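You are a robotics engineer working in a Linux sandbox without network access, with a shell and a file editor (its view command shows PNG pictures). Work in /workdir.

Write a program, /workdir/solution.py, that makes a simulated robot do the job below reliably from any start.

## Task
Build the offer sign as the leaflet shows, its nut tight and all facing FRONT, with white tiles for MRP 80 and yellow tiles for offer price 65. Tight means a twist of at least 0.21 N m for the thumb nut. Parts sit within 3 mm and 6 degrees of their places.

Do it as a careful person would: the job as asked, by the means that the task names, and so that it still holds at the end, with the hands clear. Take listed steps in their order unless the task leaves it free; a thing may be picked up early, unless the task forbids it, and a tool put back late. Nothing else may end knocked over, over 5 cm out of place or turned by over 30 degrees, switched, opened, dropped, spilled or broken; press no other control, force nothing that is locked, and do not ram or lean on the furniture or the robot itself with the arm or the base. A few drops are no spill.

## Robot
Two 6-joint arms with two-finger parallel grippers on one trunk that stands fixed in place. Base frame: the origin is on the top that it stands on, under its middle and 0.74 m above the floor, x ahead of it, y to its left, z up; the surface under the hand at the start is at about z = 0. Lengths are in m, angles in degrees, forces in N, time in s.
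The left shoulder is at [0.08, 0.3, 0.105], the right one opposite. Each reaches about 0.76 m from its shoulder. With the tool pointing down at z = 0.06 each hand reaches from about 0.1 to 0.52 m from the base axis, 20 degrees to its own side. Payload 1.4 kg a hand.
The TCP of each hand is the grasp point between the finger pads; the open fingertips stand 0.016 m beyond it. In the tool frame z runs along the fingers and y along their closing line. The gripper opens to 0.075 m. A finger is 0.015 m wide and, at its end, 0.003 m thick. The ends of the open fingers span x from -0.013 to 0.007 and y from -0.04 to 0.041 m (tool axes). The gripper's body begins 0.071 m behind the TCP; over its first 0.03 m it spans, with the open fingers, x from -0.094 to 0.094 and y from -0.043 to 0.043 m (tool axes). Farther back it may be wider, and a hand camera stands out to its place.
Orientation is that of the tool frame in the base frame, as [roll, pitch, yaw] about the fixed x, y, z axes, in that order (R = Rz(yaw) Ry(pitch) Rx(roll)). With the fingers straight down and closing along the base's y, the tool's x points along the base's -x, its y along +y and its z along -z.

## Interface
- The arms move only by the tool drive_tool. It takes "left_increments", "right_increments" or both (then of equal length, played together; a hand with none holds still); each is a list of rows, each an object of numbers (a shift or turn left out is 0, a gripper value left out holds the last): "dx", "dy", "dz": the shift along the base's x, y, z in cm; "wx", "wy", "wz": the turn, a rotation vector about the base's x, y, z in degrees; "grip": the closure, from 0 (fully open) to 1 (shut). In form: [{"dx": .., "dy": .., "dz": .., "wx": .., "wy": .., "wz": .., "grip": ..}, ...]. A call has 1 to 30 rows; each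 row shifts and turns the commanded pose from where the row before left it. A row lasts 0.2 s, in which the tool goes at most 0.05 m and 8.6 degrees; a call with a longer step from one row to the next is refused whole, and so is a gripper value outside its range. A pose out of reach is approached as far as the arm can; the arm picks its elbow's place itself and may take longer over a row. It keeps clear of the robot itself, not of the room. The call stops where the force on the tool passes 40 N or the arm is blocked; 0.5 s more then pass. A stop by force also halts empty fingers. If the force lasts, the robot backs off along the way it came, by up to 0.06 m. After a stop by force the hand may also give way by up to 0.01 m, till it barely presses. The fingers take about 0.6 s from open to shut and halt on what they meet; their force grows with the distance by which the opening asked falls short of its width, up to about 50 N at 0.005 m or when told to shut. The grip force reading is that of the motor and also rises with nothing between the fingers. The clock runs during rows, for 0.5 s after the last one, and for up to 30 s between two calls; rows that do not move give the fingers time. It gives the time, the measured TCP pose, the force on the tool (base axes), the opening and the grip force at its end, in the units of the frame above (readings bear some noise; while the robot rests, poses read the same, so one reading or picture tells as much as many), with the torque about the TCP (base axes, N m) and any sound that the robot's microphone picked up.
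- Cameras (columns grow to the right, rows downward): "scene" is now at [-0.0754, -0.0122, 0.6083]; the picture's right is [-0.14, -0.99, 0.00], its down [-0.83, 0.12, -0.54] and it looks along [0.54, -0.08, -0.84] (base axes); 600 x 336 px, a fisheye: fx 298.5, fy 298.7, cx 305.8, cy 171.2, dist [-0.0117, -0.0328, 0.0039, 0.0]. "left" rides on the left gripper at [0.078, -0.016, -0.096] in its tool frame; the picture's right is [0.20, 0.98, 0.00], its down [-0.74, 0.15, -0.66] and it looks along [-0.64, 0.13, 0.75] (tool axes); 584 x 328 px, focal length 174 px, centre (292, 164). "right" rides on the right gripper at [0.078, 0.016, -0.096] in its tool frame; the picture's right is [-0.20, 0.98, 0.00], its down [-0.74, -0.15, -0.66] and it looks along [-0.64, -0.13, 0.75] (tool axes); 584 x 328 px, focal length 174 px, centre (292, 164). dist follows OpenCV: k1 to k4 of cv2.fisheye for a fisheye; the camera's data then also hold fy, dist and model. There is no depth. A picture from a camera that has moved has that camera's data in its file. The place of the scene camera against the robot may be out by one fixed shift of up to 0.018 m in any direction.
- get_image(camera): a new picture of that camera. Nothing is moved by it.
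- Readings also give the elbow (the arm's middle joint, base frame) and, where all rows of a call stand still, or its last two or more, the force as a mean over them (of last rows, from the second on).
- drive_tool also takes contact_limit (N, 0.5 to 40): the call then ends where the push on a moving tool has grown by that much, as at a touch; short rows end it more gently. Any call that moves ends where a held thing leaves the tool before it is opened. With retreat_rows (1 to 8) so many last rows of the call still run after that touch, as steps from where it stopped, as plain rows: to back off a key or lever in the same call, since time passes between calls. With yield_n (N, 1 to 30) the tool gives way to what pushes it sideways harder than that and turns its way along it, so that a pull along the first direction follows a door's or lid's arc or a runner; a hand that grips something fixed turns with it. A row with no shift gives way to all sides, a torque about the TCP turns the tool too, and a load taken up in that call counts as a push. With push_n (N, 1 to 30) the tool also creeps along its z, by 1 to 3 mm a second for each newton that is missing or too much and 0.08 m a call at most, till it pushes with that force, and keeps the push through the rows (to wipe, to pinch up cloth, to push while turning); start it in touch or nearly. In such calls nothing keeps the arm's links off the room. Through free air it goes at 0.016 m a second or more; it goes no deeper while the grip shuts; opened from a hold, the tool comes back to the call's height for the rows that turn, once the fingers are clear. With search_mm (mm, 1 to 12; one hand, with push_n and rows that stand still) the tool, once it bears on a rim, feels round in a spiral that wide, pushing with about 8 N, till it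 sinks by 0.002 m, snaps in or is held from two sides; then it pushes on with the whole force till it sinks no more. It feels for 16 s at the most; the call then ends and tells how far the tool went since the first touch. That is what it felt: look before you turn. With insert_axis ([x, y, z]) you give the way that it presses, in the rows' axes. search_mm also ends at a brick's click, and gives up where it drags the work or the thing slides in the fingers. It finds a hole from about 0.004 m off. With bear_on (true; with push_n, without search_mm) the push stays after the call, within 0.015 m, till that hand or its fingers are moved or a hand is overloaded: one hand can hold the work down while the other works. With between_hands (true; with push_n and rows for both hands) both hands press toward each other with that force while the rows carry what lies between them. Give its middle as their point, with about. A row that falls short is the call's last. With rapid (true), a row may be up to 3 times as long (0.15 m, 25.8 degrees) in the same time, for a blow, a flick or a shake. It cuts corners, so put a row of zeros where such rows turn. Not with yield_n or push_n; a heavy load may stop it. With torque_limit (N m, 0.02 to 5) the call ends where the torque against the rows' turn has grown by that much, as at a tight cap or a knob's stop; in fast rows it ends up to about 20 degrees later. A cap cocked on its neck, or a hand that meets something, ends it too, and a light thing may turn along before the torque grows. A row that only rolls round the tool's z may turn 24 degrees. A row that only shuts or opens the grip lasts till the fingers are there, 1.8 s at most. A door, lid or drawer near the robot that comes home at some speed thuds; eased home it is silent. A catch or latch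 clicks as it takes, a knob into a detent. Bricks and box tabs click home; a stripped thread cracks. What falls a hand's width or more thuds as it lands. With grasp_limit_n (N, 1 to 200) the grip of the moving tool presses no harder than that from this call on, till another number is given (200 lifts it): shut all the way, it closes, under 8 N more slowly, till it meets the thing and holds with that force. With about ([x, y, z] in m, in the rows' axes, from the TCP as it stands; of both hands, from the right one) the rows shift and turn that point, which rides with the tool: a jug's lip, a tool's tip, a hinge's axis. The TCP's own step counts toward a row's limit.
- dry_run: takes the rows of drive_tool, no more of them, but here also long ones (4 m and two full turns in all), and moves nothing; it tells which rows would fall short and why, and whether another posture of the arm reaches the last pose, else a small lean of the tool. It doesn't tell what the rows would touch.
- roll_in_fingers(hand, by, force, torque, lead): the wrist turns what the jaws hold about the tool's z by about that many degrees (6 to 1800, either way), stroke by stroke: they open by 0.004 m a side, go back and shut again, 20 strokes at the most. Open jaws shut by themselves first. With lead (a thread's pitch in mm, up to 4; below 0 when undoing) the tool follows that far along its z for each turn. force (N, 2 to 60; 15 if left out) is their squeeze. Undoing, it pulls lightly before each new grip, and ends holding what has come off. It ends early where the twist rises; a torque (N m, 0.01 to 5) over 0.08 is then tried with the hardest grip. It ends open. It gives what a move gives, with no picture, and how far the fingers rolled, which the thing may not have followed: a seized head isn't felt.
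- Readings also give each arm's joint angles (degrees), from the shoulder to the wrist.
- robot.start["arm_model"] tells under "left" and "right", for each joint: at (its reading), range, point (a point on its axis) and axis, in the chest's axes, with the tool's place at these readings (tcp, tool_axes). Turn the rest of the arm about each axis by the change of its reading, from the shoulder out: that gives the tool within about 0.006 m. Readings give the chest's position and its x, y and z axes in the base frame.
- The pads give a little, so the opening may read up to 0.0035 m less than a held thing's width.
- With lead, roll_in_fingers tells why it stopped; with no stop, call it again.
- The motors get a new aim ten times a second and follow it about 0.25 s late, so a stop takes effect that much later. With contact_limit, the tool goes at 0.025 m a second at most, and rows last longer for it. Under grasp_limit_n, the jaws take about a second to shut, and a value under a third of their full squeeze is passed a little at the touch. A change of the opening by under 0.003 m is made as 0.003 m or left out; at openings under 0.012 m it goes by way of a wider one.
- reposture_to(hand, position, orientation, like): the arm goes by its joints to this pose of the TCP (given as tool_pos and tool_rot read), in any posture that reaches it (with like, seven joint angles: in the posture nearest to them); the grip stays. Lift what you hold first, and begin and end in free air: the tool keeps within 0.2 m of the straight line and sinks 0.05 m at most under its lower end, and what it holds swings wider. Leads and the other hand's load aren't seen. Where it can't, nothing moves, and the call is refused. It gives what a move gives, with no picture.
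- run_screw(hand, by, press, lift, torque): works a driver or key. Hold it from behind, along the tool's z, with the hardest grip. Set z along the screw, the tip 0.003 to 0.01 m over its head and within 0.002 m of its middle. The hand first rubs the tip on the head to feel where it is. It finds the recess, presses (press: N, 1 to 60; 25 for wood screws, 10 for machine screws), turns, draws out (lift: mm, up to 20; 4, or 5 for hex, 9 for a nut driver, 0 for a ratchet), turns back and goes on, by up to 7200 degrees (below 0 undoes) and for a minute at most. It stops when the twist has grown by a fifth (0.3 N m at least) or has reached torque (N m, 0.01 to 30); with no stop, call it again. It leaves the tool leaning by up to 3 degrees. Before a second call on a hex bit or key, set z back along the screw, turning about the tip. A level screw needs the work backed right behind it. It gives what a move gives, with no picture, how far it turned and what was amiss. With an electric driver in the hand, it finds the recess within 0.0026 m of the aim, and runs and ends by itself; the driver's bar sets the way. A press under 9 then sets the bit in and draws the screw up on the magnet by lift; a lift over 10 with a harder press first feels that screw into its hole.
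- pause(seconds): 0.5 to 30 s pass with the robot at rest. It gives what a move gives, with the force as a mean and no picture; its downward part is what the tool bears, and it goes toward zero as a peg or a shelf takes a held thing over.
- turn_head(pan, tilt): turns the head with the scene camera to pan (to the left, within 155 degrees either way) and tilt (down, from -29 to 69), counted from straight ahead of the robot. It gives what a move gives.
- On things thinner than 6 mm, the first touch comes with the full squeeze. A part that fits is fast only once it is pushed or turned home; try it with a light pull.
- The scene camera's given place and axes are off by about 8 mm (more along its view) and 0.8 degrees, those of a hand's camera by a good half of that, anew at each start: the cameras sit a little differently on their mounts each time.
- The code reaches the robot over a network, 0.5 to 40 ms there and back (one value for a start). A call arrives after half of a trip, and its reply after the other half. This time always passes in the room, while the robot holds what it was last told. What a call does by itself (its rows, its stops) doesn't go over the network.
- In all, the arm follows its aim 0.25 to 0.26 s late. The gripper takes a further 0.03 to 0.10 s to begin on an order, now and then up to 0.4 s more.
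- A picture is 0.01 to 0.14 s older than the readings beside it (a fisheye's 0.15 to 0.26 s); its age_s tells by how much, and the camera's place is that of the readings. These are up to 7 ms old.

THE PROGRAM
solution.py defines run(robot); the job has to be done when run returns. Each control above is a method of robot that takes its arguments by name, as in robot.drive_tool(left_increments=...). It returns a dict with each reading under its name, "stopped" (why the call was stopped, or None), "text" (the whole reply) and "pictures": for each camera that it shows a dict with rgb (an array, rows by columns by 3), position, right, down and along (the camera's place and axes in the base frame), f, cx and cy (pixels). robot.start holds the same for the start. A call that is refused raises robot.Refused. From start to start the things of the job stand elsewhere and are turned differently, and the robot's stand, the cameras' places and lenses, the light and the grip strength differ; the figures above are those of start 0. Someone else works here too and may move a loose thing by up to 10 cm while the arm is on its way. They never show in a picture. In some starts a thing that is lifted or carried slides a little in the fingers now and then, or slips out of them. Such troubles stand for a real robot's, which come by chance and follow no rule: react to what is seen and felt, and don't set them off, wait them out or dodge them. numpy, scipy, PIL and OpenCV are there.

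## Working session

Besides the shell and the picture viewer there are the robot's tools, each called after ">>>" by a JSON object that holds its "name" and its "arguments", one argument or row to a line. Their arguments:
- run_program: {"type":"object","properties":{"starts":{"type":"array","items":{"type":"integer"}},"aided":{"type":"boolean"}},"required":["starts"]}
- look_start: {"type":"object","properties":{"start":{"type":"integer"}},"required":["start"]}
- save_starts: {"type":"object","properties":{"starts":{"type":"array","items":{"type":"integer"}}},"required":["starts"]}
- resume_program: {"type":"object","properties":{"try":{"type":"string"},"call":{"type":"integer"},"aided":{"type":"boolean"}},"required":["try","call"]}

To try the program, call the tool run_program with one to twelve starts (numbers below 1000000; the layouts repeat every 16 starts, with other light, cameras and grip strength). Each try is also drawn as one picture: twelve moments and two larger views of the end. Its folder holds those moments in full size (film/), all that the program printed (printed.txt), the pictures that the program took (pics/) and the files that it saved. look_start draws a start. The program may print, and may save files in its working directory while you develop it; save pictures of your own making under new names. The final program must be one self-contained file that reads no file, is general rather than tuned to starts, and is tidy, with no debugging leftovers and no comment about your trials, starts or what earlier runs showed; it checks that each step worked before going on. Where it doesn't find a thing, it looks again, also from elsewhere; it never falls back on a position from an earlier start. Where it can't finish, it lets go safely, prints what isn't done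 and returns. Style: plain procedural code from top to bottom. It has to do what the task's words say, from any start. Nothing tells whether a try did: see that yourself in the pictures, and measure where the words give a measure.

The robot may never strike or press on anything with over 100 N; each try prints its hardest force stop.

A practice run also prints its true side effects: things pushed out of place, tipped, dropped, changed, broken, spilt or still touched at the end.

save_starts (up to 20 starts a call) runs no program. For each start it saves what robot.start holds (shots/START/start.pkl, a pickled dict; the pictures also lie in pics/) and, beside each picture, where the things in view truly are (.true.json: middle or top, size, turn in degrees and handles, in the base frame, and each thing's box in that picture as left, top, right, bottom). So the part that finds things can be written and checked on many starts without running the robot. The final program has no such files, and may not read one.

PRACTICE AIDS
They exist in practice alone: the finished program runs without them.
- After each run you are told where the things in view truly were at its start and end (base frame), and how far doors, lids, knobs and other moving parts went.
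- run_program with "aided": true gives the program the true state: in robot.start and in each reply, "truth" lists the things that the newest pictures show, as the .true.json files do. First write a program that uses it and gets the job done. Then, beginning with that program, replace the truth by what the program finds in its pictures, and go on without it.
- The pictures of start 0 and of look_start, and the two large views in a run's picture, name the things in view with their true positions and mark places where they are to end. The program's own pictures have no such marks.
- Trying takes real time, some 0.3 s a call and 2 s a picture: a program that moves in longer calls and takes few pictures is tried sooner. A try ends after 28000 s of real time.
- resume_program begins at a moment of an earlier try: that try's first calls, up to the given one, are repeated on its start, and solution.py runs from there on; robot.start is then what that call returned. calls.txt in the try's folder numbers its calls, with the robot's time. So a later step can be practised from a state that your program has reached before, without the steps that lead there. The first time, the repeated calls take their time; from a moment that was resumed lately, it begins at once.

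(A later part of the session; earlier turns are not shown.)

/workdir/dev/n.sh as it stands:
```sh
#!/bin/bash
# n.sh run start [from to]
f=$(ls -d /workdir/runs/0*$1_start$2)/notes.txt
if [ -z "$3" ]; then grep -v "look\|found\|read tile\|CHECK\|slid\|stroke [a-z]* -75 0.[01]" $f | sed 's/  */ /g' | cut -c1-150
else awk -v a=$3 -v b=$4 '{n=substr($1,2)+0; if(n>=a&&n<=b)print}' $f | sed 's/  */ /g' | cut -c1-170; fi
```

```bash
cd /workdir/src; cat m_site.py; sed -n 1,200p n_build.py
```

```text
from l_hold import *
# ---------------------------------------------------------------- where to build
# The arms reach over the rod only in a narrow ring. The foot is too heavy to carry, so it is slid there by its rod.

FOOT_LIFT = 13.5  # newtons of the foot's weight that the hand takes while it slides
STIFFNESS = np.array([80, 80, 80, 10, 10, 10])  # of the joints, N m a radian
STROKE = 75 * DEG  # the nut is turned from this far to one side to as far to the other
FINGERTIP_RISE = 0.006  # over the nut's underside, while it is turned


def level_path(start, site):
    move, angle = (site - start)[:2, 3], wrap(yaw_of(site) - yaw_of(start))
    t = np.linspace(0, 1, int(max(np.linalg.norm(move) / 0.02, abs(angle) / (10 * DEG))) + 2)
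    return shift(t * move[0], t * move[1], 0) @ start @ turn(2, t * angle)


def swept(path):
    return [("path", pose, MODELS["foot"].solids[:1]) for pose in path]


def in_the_way(s, path):
    skins = {name: apply(pose_of(s, name), PART_SKINS[name]) for name in LOOSE[1:] if parent_of(s, name) == "table"}
    return [name for name, points in skins.items()
            if depth_in(MODELS["foot"].solids[:1], apply(inverse(path), points * [1, 1, 0] + 0.01 * Z)).max() > -0.012]


def as_built(s, site, steps):
    """A copy of the estimate with the foot at the site and the steps done."""
    things = {name: SimpleNamespace(**vars(thing)) for name, thing in s.things.items()}
    things["foot"].pose = site
    for name, parent, seat in steps:
        things[name].parent, things[name].pose = parent, seat
    return SimpleNamespace(**{**vars(s), "things": things})


def screwing_hand(site):
    return min(HANDS, key=lambda hand: np.linalg.norm((site - BASE[hand])[:2, 3]))


def screwing_poses(nut, angles):
    """Tool poses round the nut, at these angles from the arm's own plane."""
    outward = (nut - BASE[screwing_hand(nut)])[:2, 3]
    return shift(*nut[:3, 3] + (FINGERTIP_RISE + 0.016) * Z) @ turn(2, np.arctan2(outward[1], outward[0]) + angles) @ DOWN


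def carry_cost(carry):
    return 2 * (1 - carry.margin) ** 2 + 0.2 * (carry.margin - carry.worth) if carry else np.inf


def building_cost(s, site, steps, blocking, budget):
    """What speaks against building at the site: tight margins and extra moves; infinite beyond the budget."""
    t, total = as_built(s, site, steps), 0.0
    for name, parent, seat in reversed(steps):
        goal, cost = station(t, parent, seat), np.inf
        least = max(1 - np.sqrt(max(budget - total, 0) / 2), 0.1)
        if name not in blocking:
            t.things[name] = s.things[name]
            cost = carry_cost(best_carry(t, name, station_of(t, name), goal, least))
        if name in LOOSE and cost > 0.8:
            cost = min(cost, carry_cost(best_carry(t, name, goal, goal, least)) + 0.6 * (name not in blocking))
        total += cost
        if total == np.inf:
            break
        if name in blocking:
            del t.things[name]
    return total


def choose_site(s, steps):
    """The pose of the foot at which the whole sign is built with least trouble."""
    start, count = pose_of(s, "foot"), 900
    bases = np.array([BASE[hand] for hand in HANDS])[s.random.integers(2, size=count)]
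    sites = bases @ turn(2, s.random.uniform(-1.9, 1.9, count)) @ shift(s.random.uniform(0.18, 0.3, count), 0, -bases[:, 2, 3])
    sites = np.concatenate([[start, start if s.site is None else s.site], sites @ turn(2, s.random.uniform(-np.pi, np.pi, count))])
    sign, fixed = as_built(s, np.eye(4), steps), obstacles(s, [], list(LOOSE))
    points = np.vstack([apply(pose_of(sign, name), PART_SKINS[name][::3]) for name in ("foot", "rail", "header")])
    rooms, options = clearance(s, fixed, apply(sites, points), floor=1).min(-1), []
    for k in np.flatnonzero(rooms > np.r_[0.005, np.full(count + 1, 0.018)]):
        path = level_path(start, sites[k])
        room = clearance(s, fixed, apply(path, PART_SKINS["foot"][::2]), floor=1).min(-1)
        strokes = screwing_poses(raised(sites[k], 0.127), np.array([-STROKE, 0, STROKE]))
        margin = joint_margin(motor_angles(s, screwing_hand(sites[k]), strokes)).min()
        if margin > 0 and room.min() > min(0.01, room[0] - 0.002):
            blocking = in_the_way(s, path) if k else []
            effort = (0.5 + 0.03 * len(path)) * (k > 0) + 0.6 * len(blocking) + (1 - margin) ** 2
            options.append((effort, k, blocking))
    best, best_cost = None, 9.0
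    for effort, k, blocking in sorted(options):
        cost = effort + building_cost(s, sites[k], steps, blocking, best_cost - effort - 1) if effort + 1.3 < best_cost else np.inf
        if cost < best_cost:
            best, best_cost = sites[k], cost
            note("site", k, best, effort, cost, blocking)
    if best is None:
        raise Setback("there is no place to build the sign")
    return best


def best_drag(s, name, path):
    """The hand and the row of the part's holds with most margin all along the path; None if there is none."""
    kind, options = DRAG_HOLDS[name], []
    bodies = obstacles(s, HANDS, [name] + riders_of(s, name))
    for hand in HANDS:
        q = motor_angles(s, hand, path[:, None] @ kind.holds[:, 0])
        margins = joint_margin(q).min(0)
        dislike = kind.dislike + np.nan_to_num(np.abs(q[..., 4:]) @ [0.3, 0.06]).max(0)
        dislike = dislike + np.linalg.norm((path - BASE[hand])[:, :2, 3], axis=1).max() * 2
        rows = np.argsort(dislike - margins)[:12]
        rooms = [clear_margin(s, hand, name, station(s, "table", pose), kind.holds[rows, 0], kind.hover[rows], bodies)
                 for pose in path[[0, len(path) // 2, -1]]]
        margins = np.minimum(margins[rows], np.min(rooms, 0))
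        options += [(margin - dislike[row], hand, row) for margin, row in zip(margins, rows) if margin > 0.3]
    return max(options)[1:] if options else None


def take_for_drag(s, name, goal):
    """Grips a part that is to be moved level toward the goal; gives the hand and how far this one hold will do."""
    path = level_path(pose_of(s, name), goal)
    while best_drag(s, name, path) is None:
        if len(path) < 4:
            raise Setback(f"no hand can shift the {name}")
        path = path[:len(path) * 2 // 3]
    hand, row = best_drag(s, name, path)
    note("SLIDE", hand, DRAG_HOLDS[name].holds[row, 0] @ DOWN, path[-1])
    approach(s, name, hand, DRAG_HOLDS[name].holds[row, 0], DRAG_HOLDS[name].hover[row])
    grasp(s, name, hand)
    hand_over(s, name, hand)
    return hand, path[-1]


def let_go_of_foot(s):
    let_go(s, "foot", "table", on_table(pose_of(s, "foot")), spread_of(4, 4, 0.1, 0.05, 0.05, 8))


def slide_foot(s, site):
    """Takes most of the foot's weight by its rod and slides it toward the site."""
    hand, end = take_for_drag(s, "foot", site)
    arm, hold, lag = s.arms[hand], relative(s, hand, "foot")[0], np.zeros(3)
    path = level_path(pose_of(s, "foot"), end)

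    def aim(pose, lift):
        q = motor_angles(s, hand, shift(*lag) @ pose @ hold)
        lead = arm.sticks.mean(0) + np.diff(arm.sticks, axis=0)[0] / 2 * np.clip((q - arm.q) / (0.5 * DEG), -1, 1)
        return q + lead + lift * forward(hand, q)[2, :3] @ joint_twists(hand, q)[:3] / STIFFNESS

    drive(s, hand, [aim(path[0], share * FOOT_LIFT) for share in (0.3, 0.6, 0.8, 1)], pace=0.25)
    for k in [*range(1, len(path) - 1), -1, -1, -1, -1]:
        drive(s, hand, [aim(path[k], FOOT_LIFT)], pace=0.25)
        lag += 0.5 * (path[k] - pose_of(s, "foot"))[:3, 3] * [1, 1, 0]
        note("slid", hand, s, k, inverse(path[k]) @ pose_of(s, "foot"), lag * 1e3)
        if np.linalg.norm(lag) > 0.03 or k < 0 and not differs(pose_of(s, "foot"), end, 0.004, 2 * DEG):
            break
    drive(s, hand, [arm.aim + share * (arm.q - arm.aim) for share in (0.25, 0.5, 0.75)], pace=0.25)
    let_go_of_foot(s)
    look(s, hand)
    note("foot", "foot", s, inverse(end) @ pose_of(s, "foot"))


def place_foot(s, steps):
    """Chooses where to build, clears the way and slides the foot there."""
    for _ in range(6):
        site = s.site = choose_site(s, steps)
        if differs(pose_of(s, "foot"), site, MM, DEG):
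            path = level_path(pose_of(s, "foot"), site)
            for k, (name, parent, seat) in enumerate(steps):
                if name in in_the_way(s, path):
                    later = as_built(s, site, steps[:k])
                    set_aside(s, name, later, station(later, parent, seat), swept(path))
                    locate(s, *LOOSE)
            slide_foot(s, site)
            locate(s, *LOOSE)
        if foot_is_placed(s):
            return
    raise Setback("the foot stays short of its place")


def foot_is_placed(s):
    return s.site is not None and not differs(pose_of(s, "foot"), s.site, 0.008, 4 * DEG)
from m_site import *
# ---------------------------------------------------------------- fitting a part into its seat

RAIL_SEAT = FOOT_TOP + COLUMN_HEIGHT
NUT_SEAT = RAIL_SEAT + RAIL_HEIGHT
THREAD_START = 0.127  # where the nut comes to rest on the rod before it is turned
SLOT_FLOOR = 0.018
LINED_UP = {"rail": spread_of(0.35, 0.35, 1.2, 1.2, 1.2, 0.6), "header": spread_of(0.4, 0.4, 1.2, 1.2, 0.4, 0.15),
            "column": spread_of(0.35, 0.35, 1.2, 1.2, 1.2, 20), "nut": spread_of(0.35, 0.35, 1.2, 1.2, 1.2, 20),
            "white": spread_of(0.4, 0.4, 1.2, 1.2, 1.2, 1), "yellow": spread_of(0.4, 0.4, 1.2, 1.2, 1.2, 1)}
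SLIDES = ((0.3, 0.3), (2, 3), (6, 10), (15, 25))  # of a part in the fingers: millimetres and degrees


def tips_of(name):
    """The points of a part that have to enter."""
    return np.outer((-LEG_X, LEG_X) if name == "header" else (0,), X)


def heights_over(s, name, pose):
    return apply(inverse(pose) @ pose_of(s, name), tips_of(name))[:, 2]


def shoulder_way(s, name):
    """Twist of a held part, in its own frame, for a turn of the shoulder."""
    thing = s.things[name]
    return adjoint(inverse(thing.pose)) @ joint_twists(thing.parent, s.arms[thing.parent].q)[:, 1]


def post_observer(s, name, mouth, depth, shunned):
    """Brings the other hand's camera to where it sees the part and its seat across the holding hand's view.

    Lines of sight near the shunned ones count for little. Gives the cameras to work with.
    """
    hand = parent_of(s, name)
    along = sight_of(s, hand, mouth)
    points = PART_SKINS[s.things[name].kind]
    spots = np.vstack([apply(pose_of(s, name), points[::len(points) // 12 + 1]), apply(mouth, np.repeat(tips_of(name), 6, 0))])
    coming = [(label, raised(pose, height), solids) for label, pose, solids in hand_bodies(s, hand)
              for height in (0.05, -depth / 2, -depth - 0.015)]

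    def across(sight):
        fresh = np.prod([ramp(sight @ old, 1.02, 0.8) for old in shunned], axis=0)
        return fresh * np.linalg.norm(np.cross(sight, along), axis=1) * from_aside(sight) * ramp(-sight[:, 2], 0, 0.45)

    if go_to_view(s, [OTHER[hand]], spots, across, coming) is None:
        return [hand]
    shunned.append(sight_of(s, OTHER[hand], mouth))
    return [hand, OTHER[hand]]


def sight_of(s, hand, pose):
    line = (pose - pose_of(s, hand + " camera"))[:3, 3]
    return line / np.linalg.norm(line)


def see_in_hand(s, name, parent, cameras, wanted, slides):
    """Looks how a held part lies to its seat; gives the number of cameras that show it well.

    Till that is the number wanted, more and more slide in the fingers is allowed for.
    """
    for distance, angle in slides:
        allow_for_slide(s, name, distance, angle)
        fits = [look(s, camera).fits for camera in cameras]
        count = sum(fits_well(fit[name]) for fit in fits)
        if count >= wanted:
            break
    seats = [fit[parent] for fit in fits if fit[parent] is not None]
    if seats and max(fit.share for fit in seats) < 0.3:
        raise Setback(f"the {parent} isn't where it was")
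    return count


def line_up(s, name, parent, mouth, cameras, wanted):
    """Sets the part just over the mouth, where a dip of the shoulder alone takes it in."""
    thing = s.things[name]

    def goal():
        way = shoulder_way(s, name)
        lowest = (way[2] + np.cross(way[3:], tips_of(name))[:, 2]).max()
        return pose_of(s, parent) @ mouth @ from_twist(0.003 * way / lowest)

    move_part(s, name, raised(goal(), 0.002), pace=0.5, rest=2)
    for attempt in range(4):
        settle(s, thing.parent, goal(), thing.pose, LINED_UP[thing.kind])
        wanted = see_in_hand(s, name, parent, cameras, wanted, SLIDES[:3])
        if not wanted:
            raise Setback(f"the {name} can't be made out in the fingers")
        off = to_twist(inverse(goal()) @ pose_of(s, name))
        note("lined", name, off, s)
        if attempt and (np.abs(off) < 1.3 * LINED_UP[thing.kind]).all():
            return
    settle(s, thing.parent, goal(), thing.pose, LINED_UP[thing.kind])


def dip(s, name, mouth, depth):
    """Lowers a part by the shoulder alone: while the other joints stick, it keeps its line."""
    hand = parent_of(s, name)
    arm, sink = s.arms[hand], -(heights_over(s, name, mouth).mean() + depth) / shoulder_way(s, name)[2]
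    shoulder = np.eye(6)[1] * (sink + arm.sticks[1, 1] - arm.sticks[:, 1].mean())
    drive(s, hand, [arm.q + arm.sticks.mean(0) + share * shoulder for share in (0.4, 0.6, 0.8, 1)], rest=3)
    note("dip", hand, inverse(mouth) @ pose_of(s, name), s)


def lower(s, name, mouth, depth):
    """Lets a part that has entered down till it is on its seat or catches."""
    while heights_over(s, name, mouth).max() > -depth + 0.0015:
        height = heights_over(s, name, mouth).mean()
        aim = max(height - (0.009 if height > -0.02 else 0.025), -depth - 0.003)
        move_part(s, name, raised(mouth, aim), pace=0.3, rest=3)
        note("lower", parent_of(s, name), aim * 1e3, inverse(mouth) @ pose_of(s, name), s)
        if height - heights_over(s, name, mouth).mean() < max(0.3 * (height - aim), MM):
            return


def confirm(s, name, cameras):
    """Makes sure that a part shows where it has been put; if it doesn't, it counts as lost."""
    if any([fits_well(look(s, camera).fits[name]) for camera in cameras]):
        return
    for weigh in (from_aside, from_above):
        if fits_well(inspect(s, apply(pose_of(s, name), PART_SKINS[s.things[name].kind]), weigh).fits[name]):
            return
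    forget(s, name)
    raise Setback(f"the {name} isn't where it was put")


def insert(s, name, parent, seat):
    """Takes a held part into its seat and lets go of it. Where it catches on the way, it is lined up there anew."""
    def mouth():
        return pose_of(s, parent) @ raised(seat, depth)

    hand, depth, ledge, shunned = parent_of(s, name), RIMS[parent] - seat[2, 3], 0.0, []
    park(s, OTHER[hand])
    carry_to(s, name, raised(mouth(), 0.018))
    see_in_hand(s, name, parent, [hand], 1, SLIDES[1:3])
    for attempt in range(6):
        if attempt % 3 == 0:
            cameras = post_observer(s, name, mouth(), depth, shunned)
            count = see_in_hand(s, name, parent, cameras, 1, SLIDES[1:])
        if attempt == 0 and count < len(cameras) and name != "nut":
            cameras = post_observer(s, name, mouth(), depth, shunned)
            count = see_in_hand(s, name, parent, cameras, 1, SLIDES[1:])
        line_up(s, name, parent, raised(seat, depth + ledge), cameras, max(count, 1))
        checkpoint(s, f"{name[-3:].strip()}{attempt}".replace(" ", ""))
        dip(s, name, raised(mouth(), ledge), min(0.0055, depth + ledge))
        allow_for_slide(s, name, 1.5, 1.5)
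        look(s, cameras[-1])
        if heights_over(s, name, mouth()).max() < ledge - 0.002:
            lower(s, name, mouth(), depth)
        heights = heights_over(s, name, mouth())
        if heights.max() < -depth + 0.003:
            break
        note("NOT IN", name, heights * 1e3)
        ledge = heights.max() if heights.max() < -0.008 and attempt % 3 < 2 else 0.0
        move_part(s, name, raised(pose_of(s, name), ledge + 0.007 - heights.min()), pace=0.3)
    else:
        raise Setback(f"the {name} doesn't go in")
    let_go(s, name, parent, seat, spread_of(0.5, 0.5, 2, 1.5, 0.7, 1.5 * (name not in ROUND)))
    loosen(s, "foot", spread_of(0.5, 0.5, 0, 0, 0, 0.4))
    confirm(s, name, cameras[::-1])
    note("placed", name, inverse(seat) @ s.things[name].pose, s)


def is_seated(s, name, parent, seat):
    """The rail's turn about the rod is left to be set when the nut is on."""
    if parent_of(s, name) != parent:
        return False
    off = to_twist(inverse(seat) @ s.things[name].pose)
    return (np.abs(off) < spread_of(2.5, 2.5, 2.2, 5, 3, 3 if parent == "rail" else 360)).all()


def clear_the_way(s, steps):
    """Gets the foot, and the parts of the next two steps, to where they can be worked with."""
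    if parent_of(s, "rail") != "foot" and not foot_is_placed(s):
        locate(s, *LOOSE)
        if not s.rail_checked:
            check_rail_front(s)
            park(s, *HANDS)
        place_foot(s, steps)
    for k, (name, parent, seat) in enumerate(steps[:2]):
        if parent_of(s, name) == "table" and name in LOOSE:
            if name == "rail" and not s.rail_checked:
                check_rail_front(s)
            later = as_built(s, pose_of(s, "foot"), steps[:k])
            if needs_detour(later, name, station(later, parent, seat)):
                set_aside(s, name, later, station(later, parent, seat))
                locate(s, name)


def mount(s, steps):
    """Does the first of the steps: fetches the part and seats it."""
    name, parent, seat = steps[0]
    if parent_of(s, name) not in HANDS:
        locate(s, "foot", name)
        if is_seated(s, name, parent, seat):
            return
        clear_the_way(s, steps)
        carry = best_carry(s, name, station_of(s, name), station(s, parent, seat))
        if carry is None:
            raise Setback(f"no hand can take the {name} to its seat")
        pick(s, name, carry)
```

```bash
cd /workdir/src; sed -n 200,400p n_build.py; cat ../dev/util.py ../dev/ed.py ../dev/vw.py
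```

```text
        pick(s, name, carry)
    insert(s, name, parent, seat)
    if not is_seated(s, name, parent, seat):
        raise Setback(f"the {name} doesn't sit right")


# ---------------------------------------------------------------- the nut

NUT_PITCH = 0.00125
SNUG, TIGHT = 0.22, 0.52  # readings of the twist; about 0.1 N m of them is the wrist's own friction
SQUARE = 1.2 * DEG  # the most by which the rail may be turned against the foot


def fingertip_height(s, hand):
    tips = FINGER_TIP + [0, s.arms[hand].width / 2, 0]
    return apply(pose_of(s, hand), np.vstack([tips, tips * [1, -1, 1]]))[:, 2].min()


def reach_for_nut(s):
    """Brings the open fingers round the nut on the rod; gives the hand, and the sag that it has to allow for."""
    nut = pose_of(s, "nut")
    approach(s, "nut", screwing_hand(nut), inverse(nut) @ screwing_poses(nut, STROKE), 0.04)
    return SimpleNamespace(hand=screwing_hand(nut), sag=0.0)


def turn_nut(s, grip, angles, force, limit):
    """One stroke through the angles, with the fingertips clear of the rail; tells whether the twist reached the limit."""
    def way(start, end):
        steps = np.linspace(start, end, int(abs(end - start) / (6 * DEG)) + 2)[1:]
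        return within_reach(s, hand, screwing_poses(raised(pose_of(s, "nut"), grip.sag), steps))

    hand, nut = grip.hand, s.things["nut"]
    follow_freely(s, hand, way(-s.arms[hand].q[5], angles[0]))
    for _ in range(3):
        low = pose_of(s, "nut")[2, 3] + FINGERTIP_RISE - fingertip_height(s, hand)
        grip.sag += 0.7 * low
        if abs(low) > 0.0015:
            follow(s, hand, way(angles[0], angles[0]), rest=2)
        else:
            break
    grasp(s, "nut", hand, force)
    for start, end in zip(angles, angles[1:]):
        follow(s, hand, way(start, end), rest=2)
        twist = abs(s.reading[hand + "_ft_torque"][2])
        if twist > limit:
            break
    note("stroke", hand, end / DEG, twist, s, (fingertip_height(s, hand) - pose_of(s, "nut")[2, 3]) * 1e3, grip.sag * 1e3)
    nut.pose[2, 3] = max(nut.pose[2, 3] + NUT_PITCH * (end - angles[0]) / (2 * np.pi), NUT_SEAT)
    relax(s, hand)
    set_opening(s, hand, 0.046)
    return twist > limit


def find_rail_turn(s):
    """Seeks the rail at all angles to which the nut may have dragged it, and enters it there."""
    park(s, *HANDS)
    pic, yaws = look(s, "scene"), yaw_of(s.things["rail"].pose) + np.arange(-130, 46) * DEG
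    points = apply(turn(2, yaws), face_points(np.linspace(-0.13, 0.13, 27), 0, NUT_SEAT - 0.004))
    red = sample(pic.maps[..., RED], project(pic, apply(relative(s, "foot", pic.camera)[0], points))).mean(1)
    yaw = yaws[ndimage.uniform_filter1d(red, 15).argmax()]
    enter(s, "rail", "foot", shift(0, 0, RAIL_SEAT) @ turn(2, yaw), spread_of(0.5, 0.5, 0.3, 0.3, 0.3, 3))
    note("rail turn", yaw / DEG, red.max())
    if not fits_well(fit_picture(s, pic, ["rail"])["rail"]):
        raise Setback("the rail can't be made out on the rod")


def leave_nut(s, grip):
    """Draws the hand up, and looks how high the nut sits and how the rail is turned."""
    enter(s, "nut", "foot", s.things["nut"].pose, spread_of(0.2, 0.2, 2, 0.3, 0.3, 0))
    loosen(s, "foot", spread_of(1, 1, 0, 0, 0, 1.5))
    loosen(s, "rail", spread_of(0, 0, 0, 0, 0, 2))
    line_to(s, grip.hand, raised(pose_of(s, grip.hand), 0.035), pace=0.6, rest=2)
    if in_doubt("rail", look(s, grip.hand).fits["rail"]):
        find_rail_turn(s)
    inspect(s, apply(pose_of(s, "nut"), PART_SKINS["nut"]), from_aside)
    note("nut", "nut", s.things["nut"].pose, s.things["rail"].pose, s)


def rail_is_square(s):
    return abs(yaw_of(s.things["rail"].pose)) < SQUARE


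def square_rail(s):
    """Turns the rail about the rod to face the foot's front, having slackened the nut."""
    if s.things["nut"].pose[2, 3] < NUT_SEAT + 0.002:
        grip = reach_for_nut(s)
        turn_nut(s, grip, np.array([-STROKE, STROKE]), 200, np.inf)
        leave_nut(s, grip)
    for _ in range(5):
        if rail_is_square(s):
            return
        hand, end = take_for_drag(s, "rail", pose_of(s, "rail") @ turn(2, -yaw_of(s.things["rail"].pose)))
        hold = relative(s, hand, "rail")[0]
        follow(s, hand, within_reach(s, hand, level_path(pose_of(s, "rail"), end)[1:] @ hold), pace=0.3, rest=2)
        settle(s, hand, end, inverse(hold), spread_of(1, 1, 2, 2, 2, 0.4))
        let_go_of_rail(s)
        look(s, hand)
        note("squared", "rail", s.things["rail"].pose, s)
    raise Setback("the rail doesn't get square")


def let_go_of_rail(s):
    yaw = yaw_of(relative(s, "rail", "foot")[0])
    let_go(s, "rail", "foot", shift(0, 0, RAIL_SEAT) @ turn(2, yaw), spread_of(0.5, 0.5, 0.3, 0.3, 0.3, 3))


def tighten_nut(s):
    """Runs the nut down in a light grip, then draws it tight in the hardest one."""
    if not rail_is_square(s):
        square_rail(s)
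    grip = reach_for_nut(s)
    for _ in range(22):
        if turn_nut(s, grip, np.linspace(STROKE, -STROKE, 4), 20, SNUG):
            break
    tight = any(turn_nut(s, grip, np.arange(40, -41, -4) * DEG, 200, TIGHT) for _ in range(3))
    leave_nut(s, grip)
    if not tight or s.things["nut"].pose[2, 3] > NUT_SEAT + 0.002:
        raise Setback("the nut isn't tight on the rail")
    if not rail_is_square(s):
        raise Setback("the rail has turned with the nut")


# ---------------------------------------------------------------- the job

PRICES = [("white", "8"), ("white", "0"), ("yellow", "6"), ("yellow", "5")]


def recover(s):
    """Frees both hands from whatever they are at; a carried part stays in the fingers."""
    for hand, arm in s.arms.items():
        if held_by(s, hand) == "foot":
            let_go_of_foot(s)
        if held_by(s, hand) == "rail" and parent_of(s, "nut") == "foot":
            let_go_of_rail(s)
        if not held_by(s, hand) and arm.width < 0.033:
            set_opening(s, hand, arm.width + 0.02)
        for _ in range(5):
            if arm_room(s, hand, arm.q, arm.width, obstacles(s, HANDS), load_of(s, hand)) < 0.008:
                line_to(s, hand, raised(pose_of(s, hand), 0.03), pace=0.4)


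def persist(s, action, *arguments):
    """Does an action, and after a setback does it again."""
    for attempt in range(5):
        try:
            if attempt:
                recover(s)
            return action(s, *arguments)
        except (Setback, s.robot.Refused) as setback:
            print(f"Setback: {setback}")
            note("SETBACK", setback)
    raise Setback(f"{action.__name__} failed")


def build(s):
    rouse(s)
    persist(s, survey)
    tiles = persist(s, read_tiles, PRICES)
    steps = [("column", "foot", shift(0, 0, FOOT_TOP)), ("rail", "foot", shift(0, 0, RAIL_SEAT)),
             ("nut", "foot", shift(0, 0, THREAD_START))]
    steps += [(name, "rail", shift(x, 0, SLOT_FLOOR)) for name, x in zip(tiles, SLOT_X)]
    steps += [("header", "rail", shift(0, 0, SLOT_FLOOR))]
    for k, (name, _, _) in enumerate(steps):
        checkpoint(s, f"step{k}")
        persist(s, mount, steps[k:])
        if name == "nut":
            persist(s, tighten_nut)
    park(s, *HANDS)


def run(robot):
    s = dev_state(robot)
    try:
        build(s)
    except Setback as setback:
        print(f"Not done: {setback}")
import sys,pickle,time,glob,re,os
from mont import mont
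_src=[re.sub(r'^from (?:[a-z]_\w+) import \*\n','',open(f).read(),flags=re.M) for f in sorted(glob.glob('/workdir/src/[a-z]_*.py'))+['/workdir/dev/hook.py']]
for _f,_t in zip(sorted(glob.glob('/workdir/src/[a-z]_*.py'))+['/workdir/dev/hook.py'],_src): exec(compile(('\n' if 'a_math' not in _f and 'hook' not in _f else '')+_t,_f,'exec'))
def overlay(pic,fits,scale=2):
    im=cv2.resize(pic.rgb.astype(np.uint8),None,fx=scale,fy=scale,interpolation=cv2.INTER_CUBIC)
    for n,f in fits.items():
        if f is None: continue
        ok=fits_well(f)
        for p,g in zip(f.edges.pixel,f.found):
            p=(p+0.5)*scale-0.5
            cv2.circle(im,(int(p[0]*16),int(p[1]*16)),max(16,scale*5),((0,255,255) if g else (0,0,255)) if ok else ((255,160,0) if g else (255,0,255)),-1,cv2.LINE_AA,4)
    return im
def folder(run):
    run=str(run); a,_,b=run.partition('/')
    return sorted(glob.glob(f'/workdir/runs/{int(a):03d}_start{b or "*"}'))[0]
def load(run):
    f=open(folder(run)+'/log.pkl','rb'); L=[]
    while True:
        try: L.append(pickle.load(f))
        except (EOFError,pickle.UnpicklingError): return L
def picture(item):
    (c,p),=item['reply']['pictures'].items(); return c,{**p,'rgb':cv2.imdecode(p['rgb'],1)}
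def state(item): return thaw(item['state'])
def ck(run,label): return thaw(pickle.load(open(folder(run)+f'/ck_{label}.pkl','rb'))[0])
def sub(f,a,b,n=1):
    f='/workdir/src/'+f.replace('.py','')+'.py' if '/' not in f else f
    t=open(f).read(); assert a in t,(f,a); open(f,'w').write(t.replace(a,b) if n==0 else t.replace(a,b,n))
def func(f,name,new):
    import re
    f='/workdir/src/'+f.replace('.py','')+'.py' if '/' not in f else f
    t=open(f).read(); m=re.search(r'^def '+name+r'\(.*?(?=\n\n\n|\n*\Z)',t,flags=re.M|re.S); assert m,name
    open(f,'w').write(t[:m.start()]+new.strip('\n')+t[m.end():])
from util import *
note=lambda *a:None
ims=[]
for spec in sys.argv[1].split('+'):
    run,ns=spec.split(':'); L={it['n']:it for it in load(run)}
    for n in map(int,ns.split(',')):
        while L[n]['name']!='get_image': n+=1
        it=L[n]; s=state(it); c,p=picture(it); pic=SimpleNamespace(rgb=p['rgb']); fits={}
        if c+' camera' in s.things and len(sys.argv)<3:
            pic=prepare(s,c,p)
            if c in HANDS and s.arms[c].width>0.03 and not held_by(s,c): fit_fingers(s,pic,c)
            fits=fit_picture(s,pic); print(n,c,fitline(fits))
        im=overlay(pic,fits,2); cv2.putText(im,f'{run} {n}',(5,25),0,.8,(255,0,255),2); ims.append(im)
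if len(ims)>1:
    W=876 if len(ims)<=4 else 584; cols=2 if len(ims)<=4 else 3
    ims=[cv2.resize(im,(W,W*328//584),interpolation=cv2.INTER_AREA) for im in ims]
    ims+=[0*ims[0]]*(-len(ims)%cols); ims=[np.vstack([np.hstack(ims[k:k+cols]) for k in range(0,len(ims),cols)])]
cv2.imwrite('/workdir/v/a.png',ims[0][...,::-1])
```

```bash
cd /workdir; ls runs | tail -20; dev/n.sh 27 3 | head -70; echo; cat runs/027_start3/printed.txt | head -30
```

```text
023_start1
023_start12
023_start13
023_start2
023_start3
024_start1
025_start3
026_start3
027_start10
027_start11
027_start14
027_start15
027_start17
027_start3
027_start4
027_start5
027_start6
027_start7
027_start8
027_start9
#22 41s rail front 1 0.876 0
#23 46s site 98 [ 186.9 -100.7 0. -0. -0. -99.2] 0.774 3.69 []
#23 57s site 132 [147.6 -69.6 0. 0. 0. 93. ] 0.953 2.82 []
#23 59s SLIDE right [ 0. 0. 82. 0. 0. -75.] [147.6 -69.6 0. -0. -0. 93. ]
#51 88s foot foot err [ 8.6 -3.1 0. -58.6] [ 3.5 -0.2 -0. 0. 0. 0.5]
#53 91s moved foot [ 1.9 -0.3 0.8 -0. 0.1 58.3]
#53 93s site 1 [147.6 -69.6 0. 0. 0. 93. ] 0.765 2.63 []
#53 96s SLIDE right [ 0. 0. 82. 0. 0. -45.] [147.6 -69.6 0. -0. 0. 93. ]
#74 115s foot foot err [ 10.5 -1.5 0. -58.6] [ 4. -1.1 -0. 0. -0. 0.5]
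#76 118s moved foot [ 0.8 2. 0.7 -0. 0. 58.7]
#76 122s site 1 [147.6 -69.6 0. 0. 0. 93. ] 0.768 2.63 []
#76 124s SLIDE right [ 0. 0. 82. 0. 0. -45.] [147.6 -69.6 0. -0. -0. 93. ]
#99 146s foot foot err [ 8.4 -2.8 0. -58.5] [ 3.8 0. -0. 0. -0. 0.6]
#101 148s moved foot [ 1.5 0.1 0.5 -0. 0. 57.8]
#101 150s site 1 [147.6 -69.6 0. 0. 0. 93. ] 0.767 2.63 []
#101 152s SLIDE right [ 0. 0. 82. 0. 0. -45.] [147.6 -69.6 0. 0. -0. 93. ]
#122 172s foot foot err [ 9.1 -2.7 0. -56.4] [ 3.9 0.3 -0. 0. 0. 0.7]
#124 175s moved foot [ 1.2 0.8 0.7 -0. -0. 56.3]
#124 176s site 1 [147.6 -69.6 0. 0. 0. 93. ] 0.768 2.63 []
#124 178s SLIDE right [ 0. 0. 82. 0. 0. -45.] [147.6 -69.6 0. 0. -0. 93. ]
#147 195s foot foot err [ 7.9 -3.9 0. -56.4] [ 2.8 1.6 -0. 0. 0. 0.7]
#149 198s moved foot [ 2.2 -1.1 0.3 -0. 0.1 56.4]
#149 199s site 1 [147.6 -69.6 0. 0. 0. 93. ] 0.772 2.64 []
#149 204s SLIDE right [ 0. 0. 82. 0. 0. -45.] [147.6 -69.6 0. -0. -0. 93. ]
#172 220s foot foot err [ 10. -2.8 0. -55.8] [ 4.7 -1.7 -0. 0. -0. 0.2]
#174 223s moved foot [ 1.4 1.1 0.3 0.1 0.1 55.2]
#174 224s SETBACK the foot stays short of its place
#176 228s site 1 [147.6 -69.6 0. 0. 0. 93. ] 0.769 2.63 []
#176 230s SLIDE right [ 0. 0. 82. 0. 0. -45.] [147.6 -69.6 0. -0. 0. 93. ]
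#199 244s foot foot err [ 10.2 -2. 0. -56. ] [ 4.6 -0.9 -0. -0. -0. 0.1]
#201 247s moved foot [ 1. 1.9 0.3 -0. -0.1 56.4]
#201 250s site 1 [147.6 -69.6 0. 0. 0. 93. ] 0.765 2.63 []
#201 252s SLIDE right [ 0. 0. 82. 0. 0. -45.] [147.6 -69.6 0. 0. -0. 93. ]
#223 268s foot foot err [ 8.4 -3.1 0. -55.1] [ 3.5 1. -0. -0. 0. -0. ]
#225 273s moved foot [ 1.9 -0.6 0.2 -0. 0. 54.9]
#225 278s site 1 [147.6 -69.6 0. 0. 0. 93. ] 0.767 2.63 []
#225 281s SLIDE right [ 0. 0. 82. 0. 0. -45.] [147.6 -69.6 0. -0. -0. 93. ]
#247 296s foot foot err [ 9.8 -2.2 0. -54.1] [ 4.3 -0.4 -0. 0. 0. -0. ]
#249 300s moved foot [ 1.6 0.8 0.3 -0. 0. 54.1]
#249 304s site 1 [147.6 -69.6 0. 0. 0. 93. ] 0.766 2.63 []
#249 305s SLIDE right [ 0. 0. 82. 0. 0. -45.] [147.6 -69.6 0. -0. -0. 93. ]
#274 320s foot foot err [ 8.7 -4. 0. -53.9] [ 3.6 -0.3 -0. 0. 0. 0.1]
#276 323s moved foot [ 2.6 0. 0.3 0. 0.1 53.2]
#276 325s site 1 [147.6 -69.6 0. 0. 0. 93. ] 0.768 2.63 []
#276 328s SLIDE right [ 0. 0. 82. 0. 0. -45.] [147.6 -69.6 0. -0. 0. 93. ]
#298 344s foot foot err [ 10.4 -1. 0. -54.9] [ 4.6 -0. -0. 0. -0. 0.1]
#300 347s moved foot [ 0.4 1.9 0.3 0. 0. 55. ]
#300 350s site 1 [147.6 -69.6 0. 0. 0. 93. ] 0.766 2.63 []
#300 352s SLIDE right [ 0. 0. 82. 0. 0. -45.] [147.6 -69.6 0. 0. 0. 93. ]
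#320 369s foot foot err [ 10.2 -3. 0. -53.9] [ 3.5 0.2 -0. -0. -0. 0.2]
#322 373s moved foot [ 1.9 1. 0.3 -0.1 -0. 54.1]
#322 374s SETBACK the foot stays short of its place
#324 379s site 1 [147.6 -69.6 0. 0. 0. 93. ] 0.769 2.63 []
#324 380s SLIDE right [ 0. 0. 82. 0. 0. -45.] [147.6 -69.6 0. 0. -0. 93. ]
#346 395s foot foot err [ 10.7 -1.8 0. -52.9] [ 4.7 -1.4 -0. 0. 0. 0.1]
#348 398s moved foot [ 1.5 1.8 0.5 0. 0.1 53.2]
#348 401s site 1 [147.6 -69.6 0. 0. 0. 93. ] 0.77 2.63 []
#348 405s SLIDE right [ 0. 0. 82. 0. 0. -45.] [147.6 -69.6 0. -0. 0. 93. ]
#370 422s foot foot err [ 10.3 -2. 0. -54.1] [ 4.6 -0.9 -0. -0. -0. -0.1]
#372 425s moved foot [ 1. 1.5 0.1 -0.1 -0.1 54.1]
#372 427s site 1 [147.6 -69.6 0. 0. 0. 93. ] 0.768 2.63 []
#372 430s SLIDE right [ 0. 0. 82. 0. 0. -45.] [147.6 -69.6 0. 0. -0. 93. ]
#393 442s foot foot err [ 9.5 -2.5 0. -53.9] [ 4. -0.2 -0. 0. 0. 0.1]
#395 446s moved foot [ 1.5 0.6 0. 0. 0. 53.8]
#395 450s site 1 [147.6 -69.6 0. 0. 0. 93. ] 0.765 2.63 []
#395 451s SLIDE right [ 0. 0. 82. 0. 0. -45.] [147.6 -69.6 0. -0. 0. 93. ]
#417 466s foot foot err [ 10. -3.6 0. -53.2] [ 4. -0.6 -0. -0. -0. -0.1]
#419 470s moved foot [ 2.5 0.8 0.2 0. 0. 52.8]
#419 476s site 1 [147.6 -69.6 0. 0. 0. 93. ] 0.768 2.63 []
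#419 480s SLIDE right [ 0. 0. 82. 0. 0. -45.] [147.6 -69.6 0. -0. 0. 93. ]

Setback: the foot stays short of its place
Setback: the foot stays short of its place
Setback: the foot stays short of its place
Setback: the foot stays short of its place
Setback: the foot stays short of its place
Not done: mount failed
```

```bash
cd /workdir; for k in 3 4 5 8 9 10 11 14 15 17; do echo == $k; grep -h "SLIDE\|foot err\| site " runs/027_start$k/notes.txt | awk '/ site /{l=$0;next}{if(l)print l; l=""; print}' | sed 's/  */ /g' | cut -c1-150 | head -12; done
```

```text
== 3
#23 57s site 132 [147.6 -69.6 0. 0. 0. 93. ] 0.953 2.82 []
#23 59s SLIDE right [ 0. 0. 82. 0. 0. -75.] [147.6 -69.6 0. -0. -0. 93. ]
#51 88s foot foot err [ 8.6 -3.1 0. -58.6] [ 3.5 -0.2 -0. 0. 0. 0.5]
#53 93s site 1 [147.6 -69.6 0. 0. 0. 93. ] 0.765 2.63 []
#53 96s SLIDE right [ 0. 0. 82. 0. 0. -45.] [147.6 -69.6 0. -0. 0. 93. ]
#74 115s foot foot err [ 10.5 -1.5 0. -58.6] [ 4. -1.1 -0. 0. -0. 0.5]
#76 122s site 1 [147.6 -69.6 0. 0. 0. 93. ] 0.768 2.63 []
#76 124s SLIDE right [ 0. 0. 82. 0. 0. -45.] [147.6 -69.6 0. -0. -0. 93. ]
#99 146s foot foot err [ 8.4 -2.8 0. -58.5] [ 3.8 0. -0. 0. -0. 0.6]
#101 150s site 1 [147.6 -69.6 0. 0. 0. 93. ] 0.767 2.63 []
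#101 152s SLIDE right [ 0. 0. 82. 0. 0. -45.] [147.6 -69.6 0. 0. -0. 93. ]
#122 172s foot foot err [ 9.1 -2.7 0. -56.4] [ 3.9 0.3 -0. 0. 0. 0.7]
== 4
#23 43s site 864 [ 135.2 -89. 0. -0. -0. -134.2] 0.831 2.9 []
#23 48s SLIDE right [ 0. 0. 82. -0. -0. -120.] [ 135.2 -89. 0. -0. -0. -134.2]
#49 74s foot foot err [ 5.7 -5.4 0. 62.1] [-0.9 -4.2 -0. -0. 0. -0.7]
#51 80s site 1 [ 135.2 -89. 0. -0. -0. -134.2] 0.74 2.81 []
#51 85s SLIDE right [ 0. 0. 82. -0. -0. -120.] [ 135.2 -89. 0. -0. -0. -134.2]
#74 107s foot foot err [ 6.2 -6.1 0. 55.7] [ 2.9 2.9 -0. -0. 0. -1.1]
#76 112s site 1 [ 135.2 -89. 0. -0. -0. -134.2] 0.71 2.78 []
#76 118s SLIDE right [ 0. 0. 82. -0. -0. -120.] [ 135.2 -89. 0. 0. 0. -134.2]
#100 139s foot foot err [ 6.6 -7.6 0. 56.5] [ 3. 2.2 -0. -0. -0. -1.3]
#102 143s site 1 [ 135.2 -89. 0. -0. -0. -134.2] 0.71 2.78 []
#102 146s SLIDE right [ 0. 0. 82. -0. -0. -120.] [ 135.2 -89. 0. 0. 0. -134.2]
#126 164s foot foot err [ 8.1 -7.6 0. 56.4] [ 2.6 1. -0. 0. -0. -1.5]
== 5
#25 55s site 234 [ 164.7 -60.4 0. -0. -0. -124.4] 1.43 3.3 ['rail']
#44 85s SLIDE right [ 0. 0. 82. -0. -0. -150.] [ 164.7 -60.4 0. -0. 0. -124.4]
#73 108s foot foot err [ 5.9 2.8 0. 49.8] [ 1.4 -2.4 -0. 0. -0. 0.1]
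#75 113s site 1 [ 164.7 -60.4 0. -0. -0. -124.4] 0.68 2.61 []
#75 113s SLIDE right [ 0. 0. 82. -0. -0. -150.] [ 164.7 -60.4 0. 0. 0. -124.4]
#93 132s foot foot err [ 7. 0.6 0. 42.6] [-3.5 -2. -0. 0. -0. -1. ]
#95 137s site 1 [ 164.7 -60.4 0. -0. -0. -124.4] 0.68 2.61 []
#95 137s SLIDE right [ 0. 0. 82. -0. -0. -150.] [ 164.7 -60.4 0. -0. -0. -124.4]
#114 155s foot foot err [ 6.5 1.2 0. -0.1] [ -3.1 0.1 0. -0. 0. -36.8]
#116 162s site 1 [ 164.7 -60.4 0. -0. -0. -124.4] 0.65 2.58 []
#116 164s SLIDE right [ 0. 0. 82. -0. -0. -150.] [ 164.7 -60.4 0. 0. 0. -124.4]
#136 180s foot foot err [7. 1.5 0. 0.7] [ -7.9 -2.5 0. -0. -0. -22.9]
== 8
#23 48s site 803 [150.1 44.1 0. 0. 0. -53.2] 0.74 2.68 []
#23 49s SLIDE left [ 0. 0. 82. 0. 0. -45.] [150.1 44.1 0. -0. 0. -53.2]
#47 71s foot foot err [ -4.3 2.6 0. -53.8] [ 1.7 -1.8 -0. 0. 0. 0.4]
#49 75s site 1 [150.1 44.1 0. 0. 0. -53.2] 0.71 2.65 []
#49 77s SLIDE left [ 0. 0. 82. 0. 0. -45.] [150.1 44.1 0. 0. -0. -53.2]
#55 86s site 1 [150.1 44.1 0. 0. 0. -53.2] 0.71 2.65 []
#55 88s SLIDE right [ 0. 0. 82. 0. 0. 90.] [150.1 44.1 -0. -0. 0. -53.2]
#74 109s foot foot err [-3.2 4.8 0. -0.1] [-0.6 -1.3 0. 0. -0. 30.1]
#76 113s site 1 [150.1 44.1 0. 0. 0. -53.2] 0.65 2.59 []
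#76 114s SLIDE left [ 0. 0. 82. 0. 0. -30.] [150.1 44.1 0. -0. -0. -53.2]
#94 129s foot foot err [-2.7 5.3 0. 0.3] [-0.6 -0.6 0. 0. 0. 28.5]
#96 133s site 1 [150.1 44.1 0. 0. 0. -53.2] 0.62 2.56 []
== 9
#23 45s site 98 [ 186.9 -100.7 0. -0. -0. -99.2] 1.52 2.67 ['nut']
#40 65s SLIDE left [ 0. 0. 82. 29.2 -16.9 117.2] [ 328.4 -53.4 -0. 0. -0. -150.7]
#63 86s foot foot err [-3.2 -3. 0. -0. ] [11.8 -2.5 0. -0. -0. 0.6]
#65 94s site 1 [ 186.9 -100.7 0. -0. -0. -99.2] 0.74 2.11 []
#65 94s SLIDE right [ 0. 0. 82. 0. 0. 180.] [ 186.9 -100.7 0. 0. 0. -99.2]
#90 114s foot foot err [-3.8 -3.2 0. 63.3] [-2.3 -1.1 -0. 0. -0. 0.5]
#92 123s site 803 [ 233.4 -115.1 0. -0. -0. -113.4] 0.68 2.41 []
#92 128s SLIDE right [ 0. 0. 82. -0. -0. -165.] [ 233.4 -115.1 0. 0. 0. -113.4]
#113 144s foot foot err [-3.2 -4.3 0. -0.6] [ -0.9 -0. 0. 0. 0. -21.3]
#115 149s site 1 [ 233.4 -115.1 0. -0. -0. -113.4] 0.62 2.34 []
#115 152s SLIDE right [ 0. 0. 82. 0. 0. 180.] [ 233.4 -115.1 0. 0. -0. -113.4]
#132 164s foot foot err [-4.3 -4.1 0. -0.5] [ -1.1 -0.1 -0. -0. -0. -21.1]
== 10
#23 51s site 329 [ 246.7 -179.5 0. 0. 0. 16.6] 0.698 2.6 []
#23 60s SLIDE right [ 0. 0. 82. 0. 0. 30.] [ 246.7 -179.5 0. -0. -0. 16.6]
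#42 78s foot foot err [ 1. -1.4 0. -0. ] [ 2.8 1.3 -0. 0. 0. -13.7]
== 11
#23 45s site 230 [ 284.1 -160.8 0. 0. 0. 71.5] 0.607 2.39 []
#23 46s SLIDE right [ 0. 0. 82. 0. 0. -45.] [ 284.1 -160.8 0. 0. -0. 71.5]
#42 60s foot foot err [ 0.3 2.2 0. -0.2] [ 1. -3. -0. -0. 0. 5.3]
== 14
#23 44s site 516 [191.3 -86.9 0. 0. 0. -74.7] 2 3.51 ['rail', 'column']
#64 95s SLIDE right [ 0. 0. 82. 0. 0. 75.] [191.3 -86.9 0. -0. -0. -74.7]
#88 119s foot foot err [-0.2 1.1 0. 0.6] [ 3.1 -0.3 0. -0. -0. 13.3]
#90 123s site 1 [191.3 -86.9 0. 0. 0. -74.7] 0.59 2.1 []
#90 124s SLIDE right [ 0. 0. 82. 0. 0. 120.] [191.3 -86.9 0. -0. -0. -74.7]
#109 138s foot foot err [-0.1 0.6 0. -0.1] [ 1.9 1.2 -0. 0. 0. 11.6]
== 15
#23 49s site 656 [ 259. -180.7 0. 0. 0. 17.7] 0.83 2.18 []
#23 49s SLIDE right [ 0. 0. 82. 0. 0. 60.] [ 259. -180.7 0. 0. 0. 17.7]
#49 74s foot foot err [ 8.5 -1.7 0. 95.8] [ 2.9 4.3 -0. -0. -0. 0.1]
#51 83s site 697 [ 246.6 -102.3 0. 0. 0. -44.3] 0.65 2.68 []
#51 86s SLIDE right [ 0. 0. 82. 0. 0. 105.] [ 246.6 -102.3 0. -0. 0. -44.3]
#68 101s foot foot err [11.5 3. 0. -0.1] [ 1.8 -2. 0. 0. -0. -6.8]
== 17
#23 52s site 228 [ 172.7 -56.9 0. -0. -0. -125.2] 1.34 3.23 ['column']
#40 77s SLIDE right [ 0. 0. 82. 0. 0. 165.] [ 172.7 -56.9 0. 0. 0. -125.2]
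#63 94s foot foot err [ 2.3 -2.7 0. 0.2] [ 0.9 0.2 -0. 0. -0. 1.4]
```

```bash
cd /workdir/dev; cat s1.py; ls ../runs/027_start3 ../runs/023_start0 ../runs/027_start6; grep -n "" ../runs/027_start6/notes.txt | head -30
```

```text
from util import *
os.environ['V']='1'
print({k:v.holds.shape for k,v in HOLDS.items()})
steps=[("column", "foot", shift(0, 0, FOOT_TOP)), ("rail", "foot", shift(0, 0, RAIL_SEAT)),("nut", "foot", shift(0, 0, THREAD_START))]
steps += [(name, "rail", shift(x, 0, SLOT_FLOOR)) for name, x in zip(['tile 2','tile 0','tile 4','tile 3'], SLOT_X)]+[("header", "rail", shift(0, 0, SLOT_FLOOR))]
for k in map(int,sys.argv[1].split(',')):
    run=('18/%d' if k<4 else '19/%d')%(k+16)
    L=load(run); it=[i for i in L if i['name']=='get_image'][0]; s=state(it); c,p=picture(it); TP={}
    for i in L: TP.update(truth_poses(i['reply'].get('truth')))
    os.environ['V']=''
    enter(s, "scene camera", "table", given_eye(p), spread_of(10, 10, 14, 0.8, 0.8, 0.8)); pic=prepare(s,c,p); find_missing(s,pic); fit_picture(s, pic, ("rack", "stand") + LOOSE); map_clutter(s,pic)
    if 'column' not in s.things: enter(s,'column','table',TP['column'],np.zeros(6))
    if pose_of(s,'rail')[:2,0]@TP['rail'][:2,0]<0: turn_round(s,'rail')
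    os.environ['V']='1' if len(sys.argv)>2 else ''; t0=time.time()
    try: site=choose_site(s,steps)
    except Setback as e: print(k,e,time.time()-t0); continue
    path=foot_path(pose_of(s,'foot'),site); out=f"{k}: foot {(to_twist(pose_of(s,'foot'))*U)[[0,1,5]].round()} site {(to_twist(site)*U)[[0,1,5]].round()} {time.time()-t0:.0f}s way {in_the_way(s,path)} slide {best_slide(s,path) and best_slide(s,path)[0]} |"
    for j,(name,parent,seat) in enumerate(steps):
        t=as_built(s,site,steps[:j]); c=best_carry(t,name,station_of(t,name),station(t,parent,seat))
        out+=f" {name[:3]}:"+(f"{c.hand[0]}{c.margin:.1f}/{np.degrees(np.arccos(-c.hold[2,2])):.0f}" if c else '-')
    print(out,flush=True)
../runs/023_start0:
calls.txt
ck_ail0.pkl
ck_der0.pkl
ck_e00.pkl
ck_e20.pkl
ck_e30.pkl
ck_e40.pkl
ck_nut0.pkl
ck_step0.pkl
ck_step1.pkl
ck_step2.pkl
ck_step3.pkl
ck_step4.pkl
ck_step5.pkl
ck_step6.pkl
ck_step7.pkl
ck_umn0.pkl
film
film.png
log.pkl
notes.txt
pics
printed.txt
solution.py

../runs/027_start3:
calls.txt
ck_step0.pkl
film
film.png
log.pkl
notes.txt
pics
printed.txt
solution.py

../runs/027_start6:
calls.txt
film
film.png
log.pkl
notes.txt
pics
printed.txt
solution.py
1:#4 5s found rack 0.94 err None
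2:#4 6s found stand 1 err None
3:#4 8s found foot 0.78 err [-15.2   9.2  -0.    1. ]
4:#4 9s found rail 0.89 err [ -14.1    9.8   -0.  -179.1]
5:#4 10s found nut 1 err [-15.8   9.9  -0.    0. ]
6:#4 11s found column 0.83 err [-17.4   9.6   0.   -0. ]
7:#4 13s SETBACK the left arm finds no clear way
8:#7 16s SETBACK a pose is out of reach
9:#7 16s SETBACK a pose is out of reach
10:#7 16s SETBACK a pose is out of reach
11:#7 17s SETBACK a pose is out of reach
```

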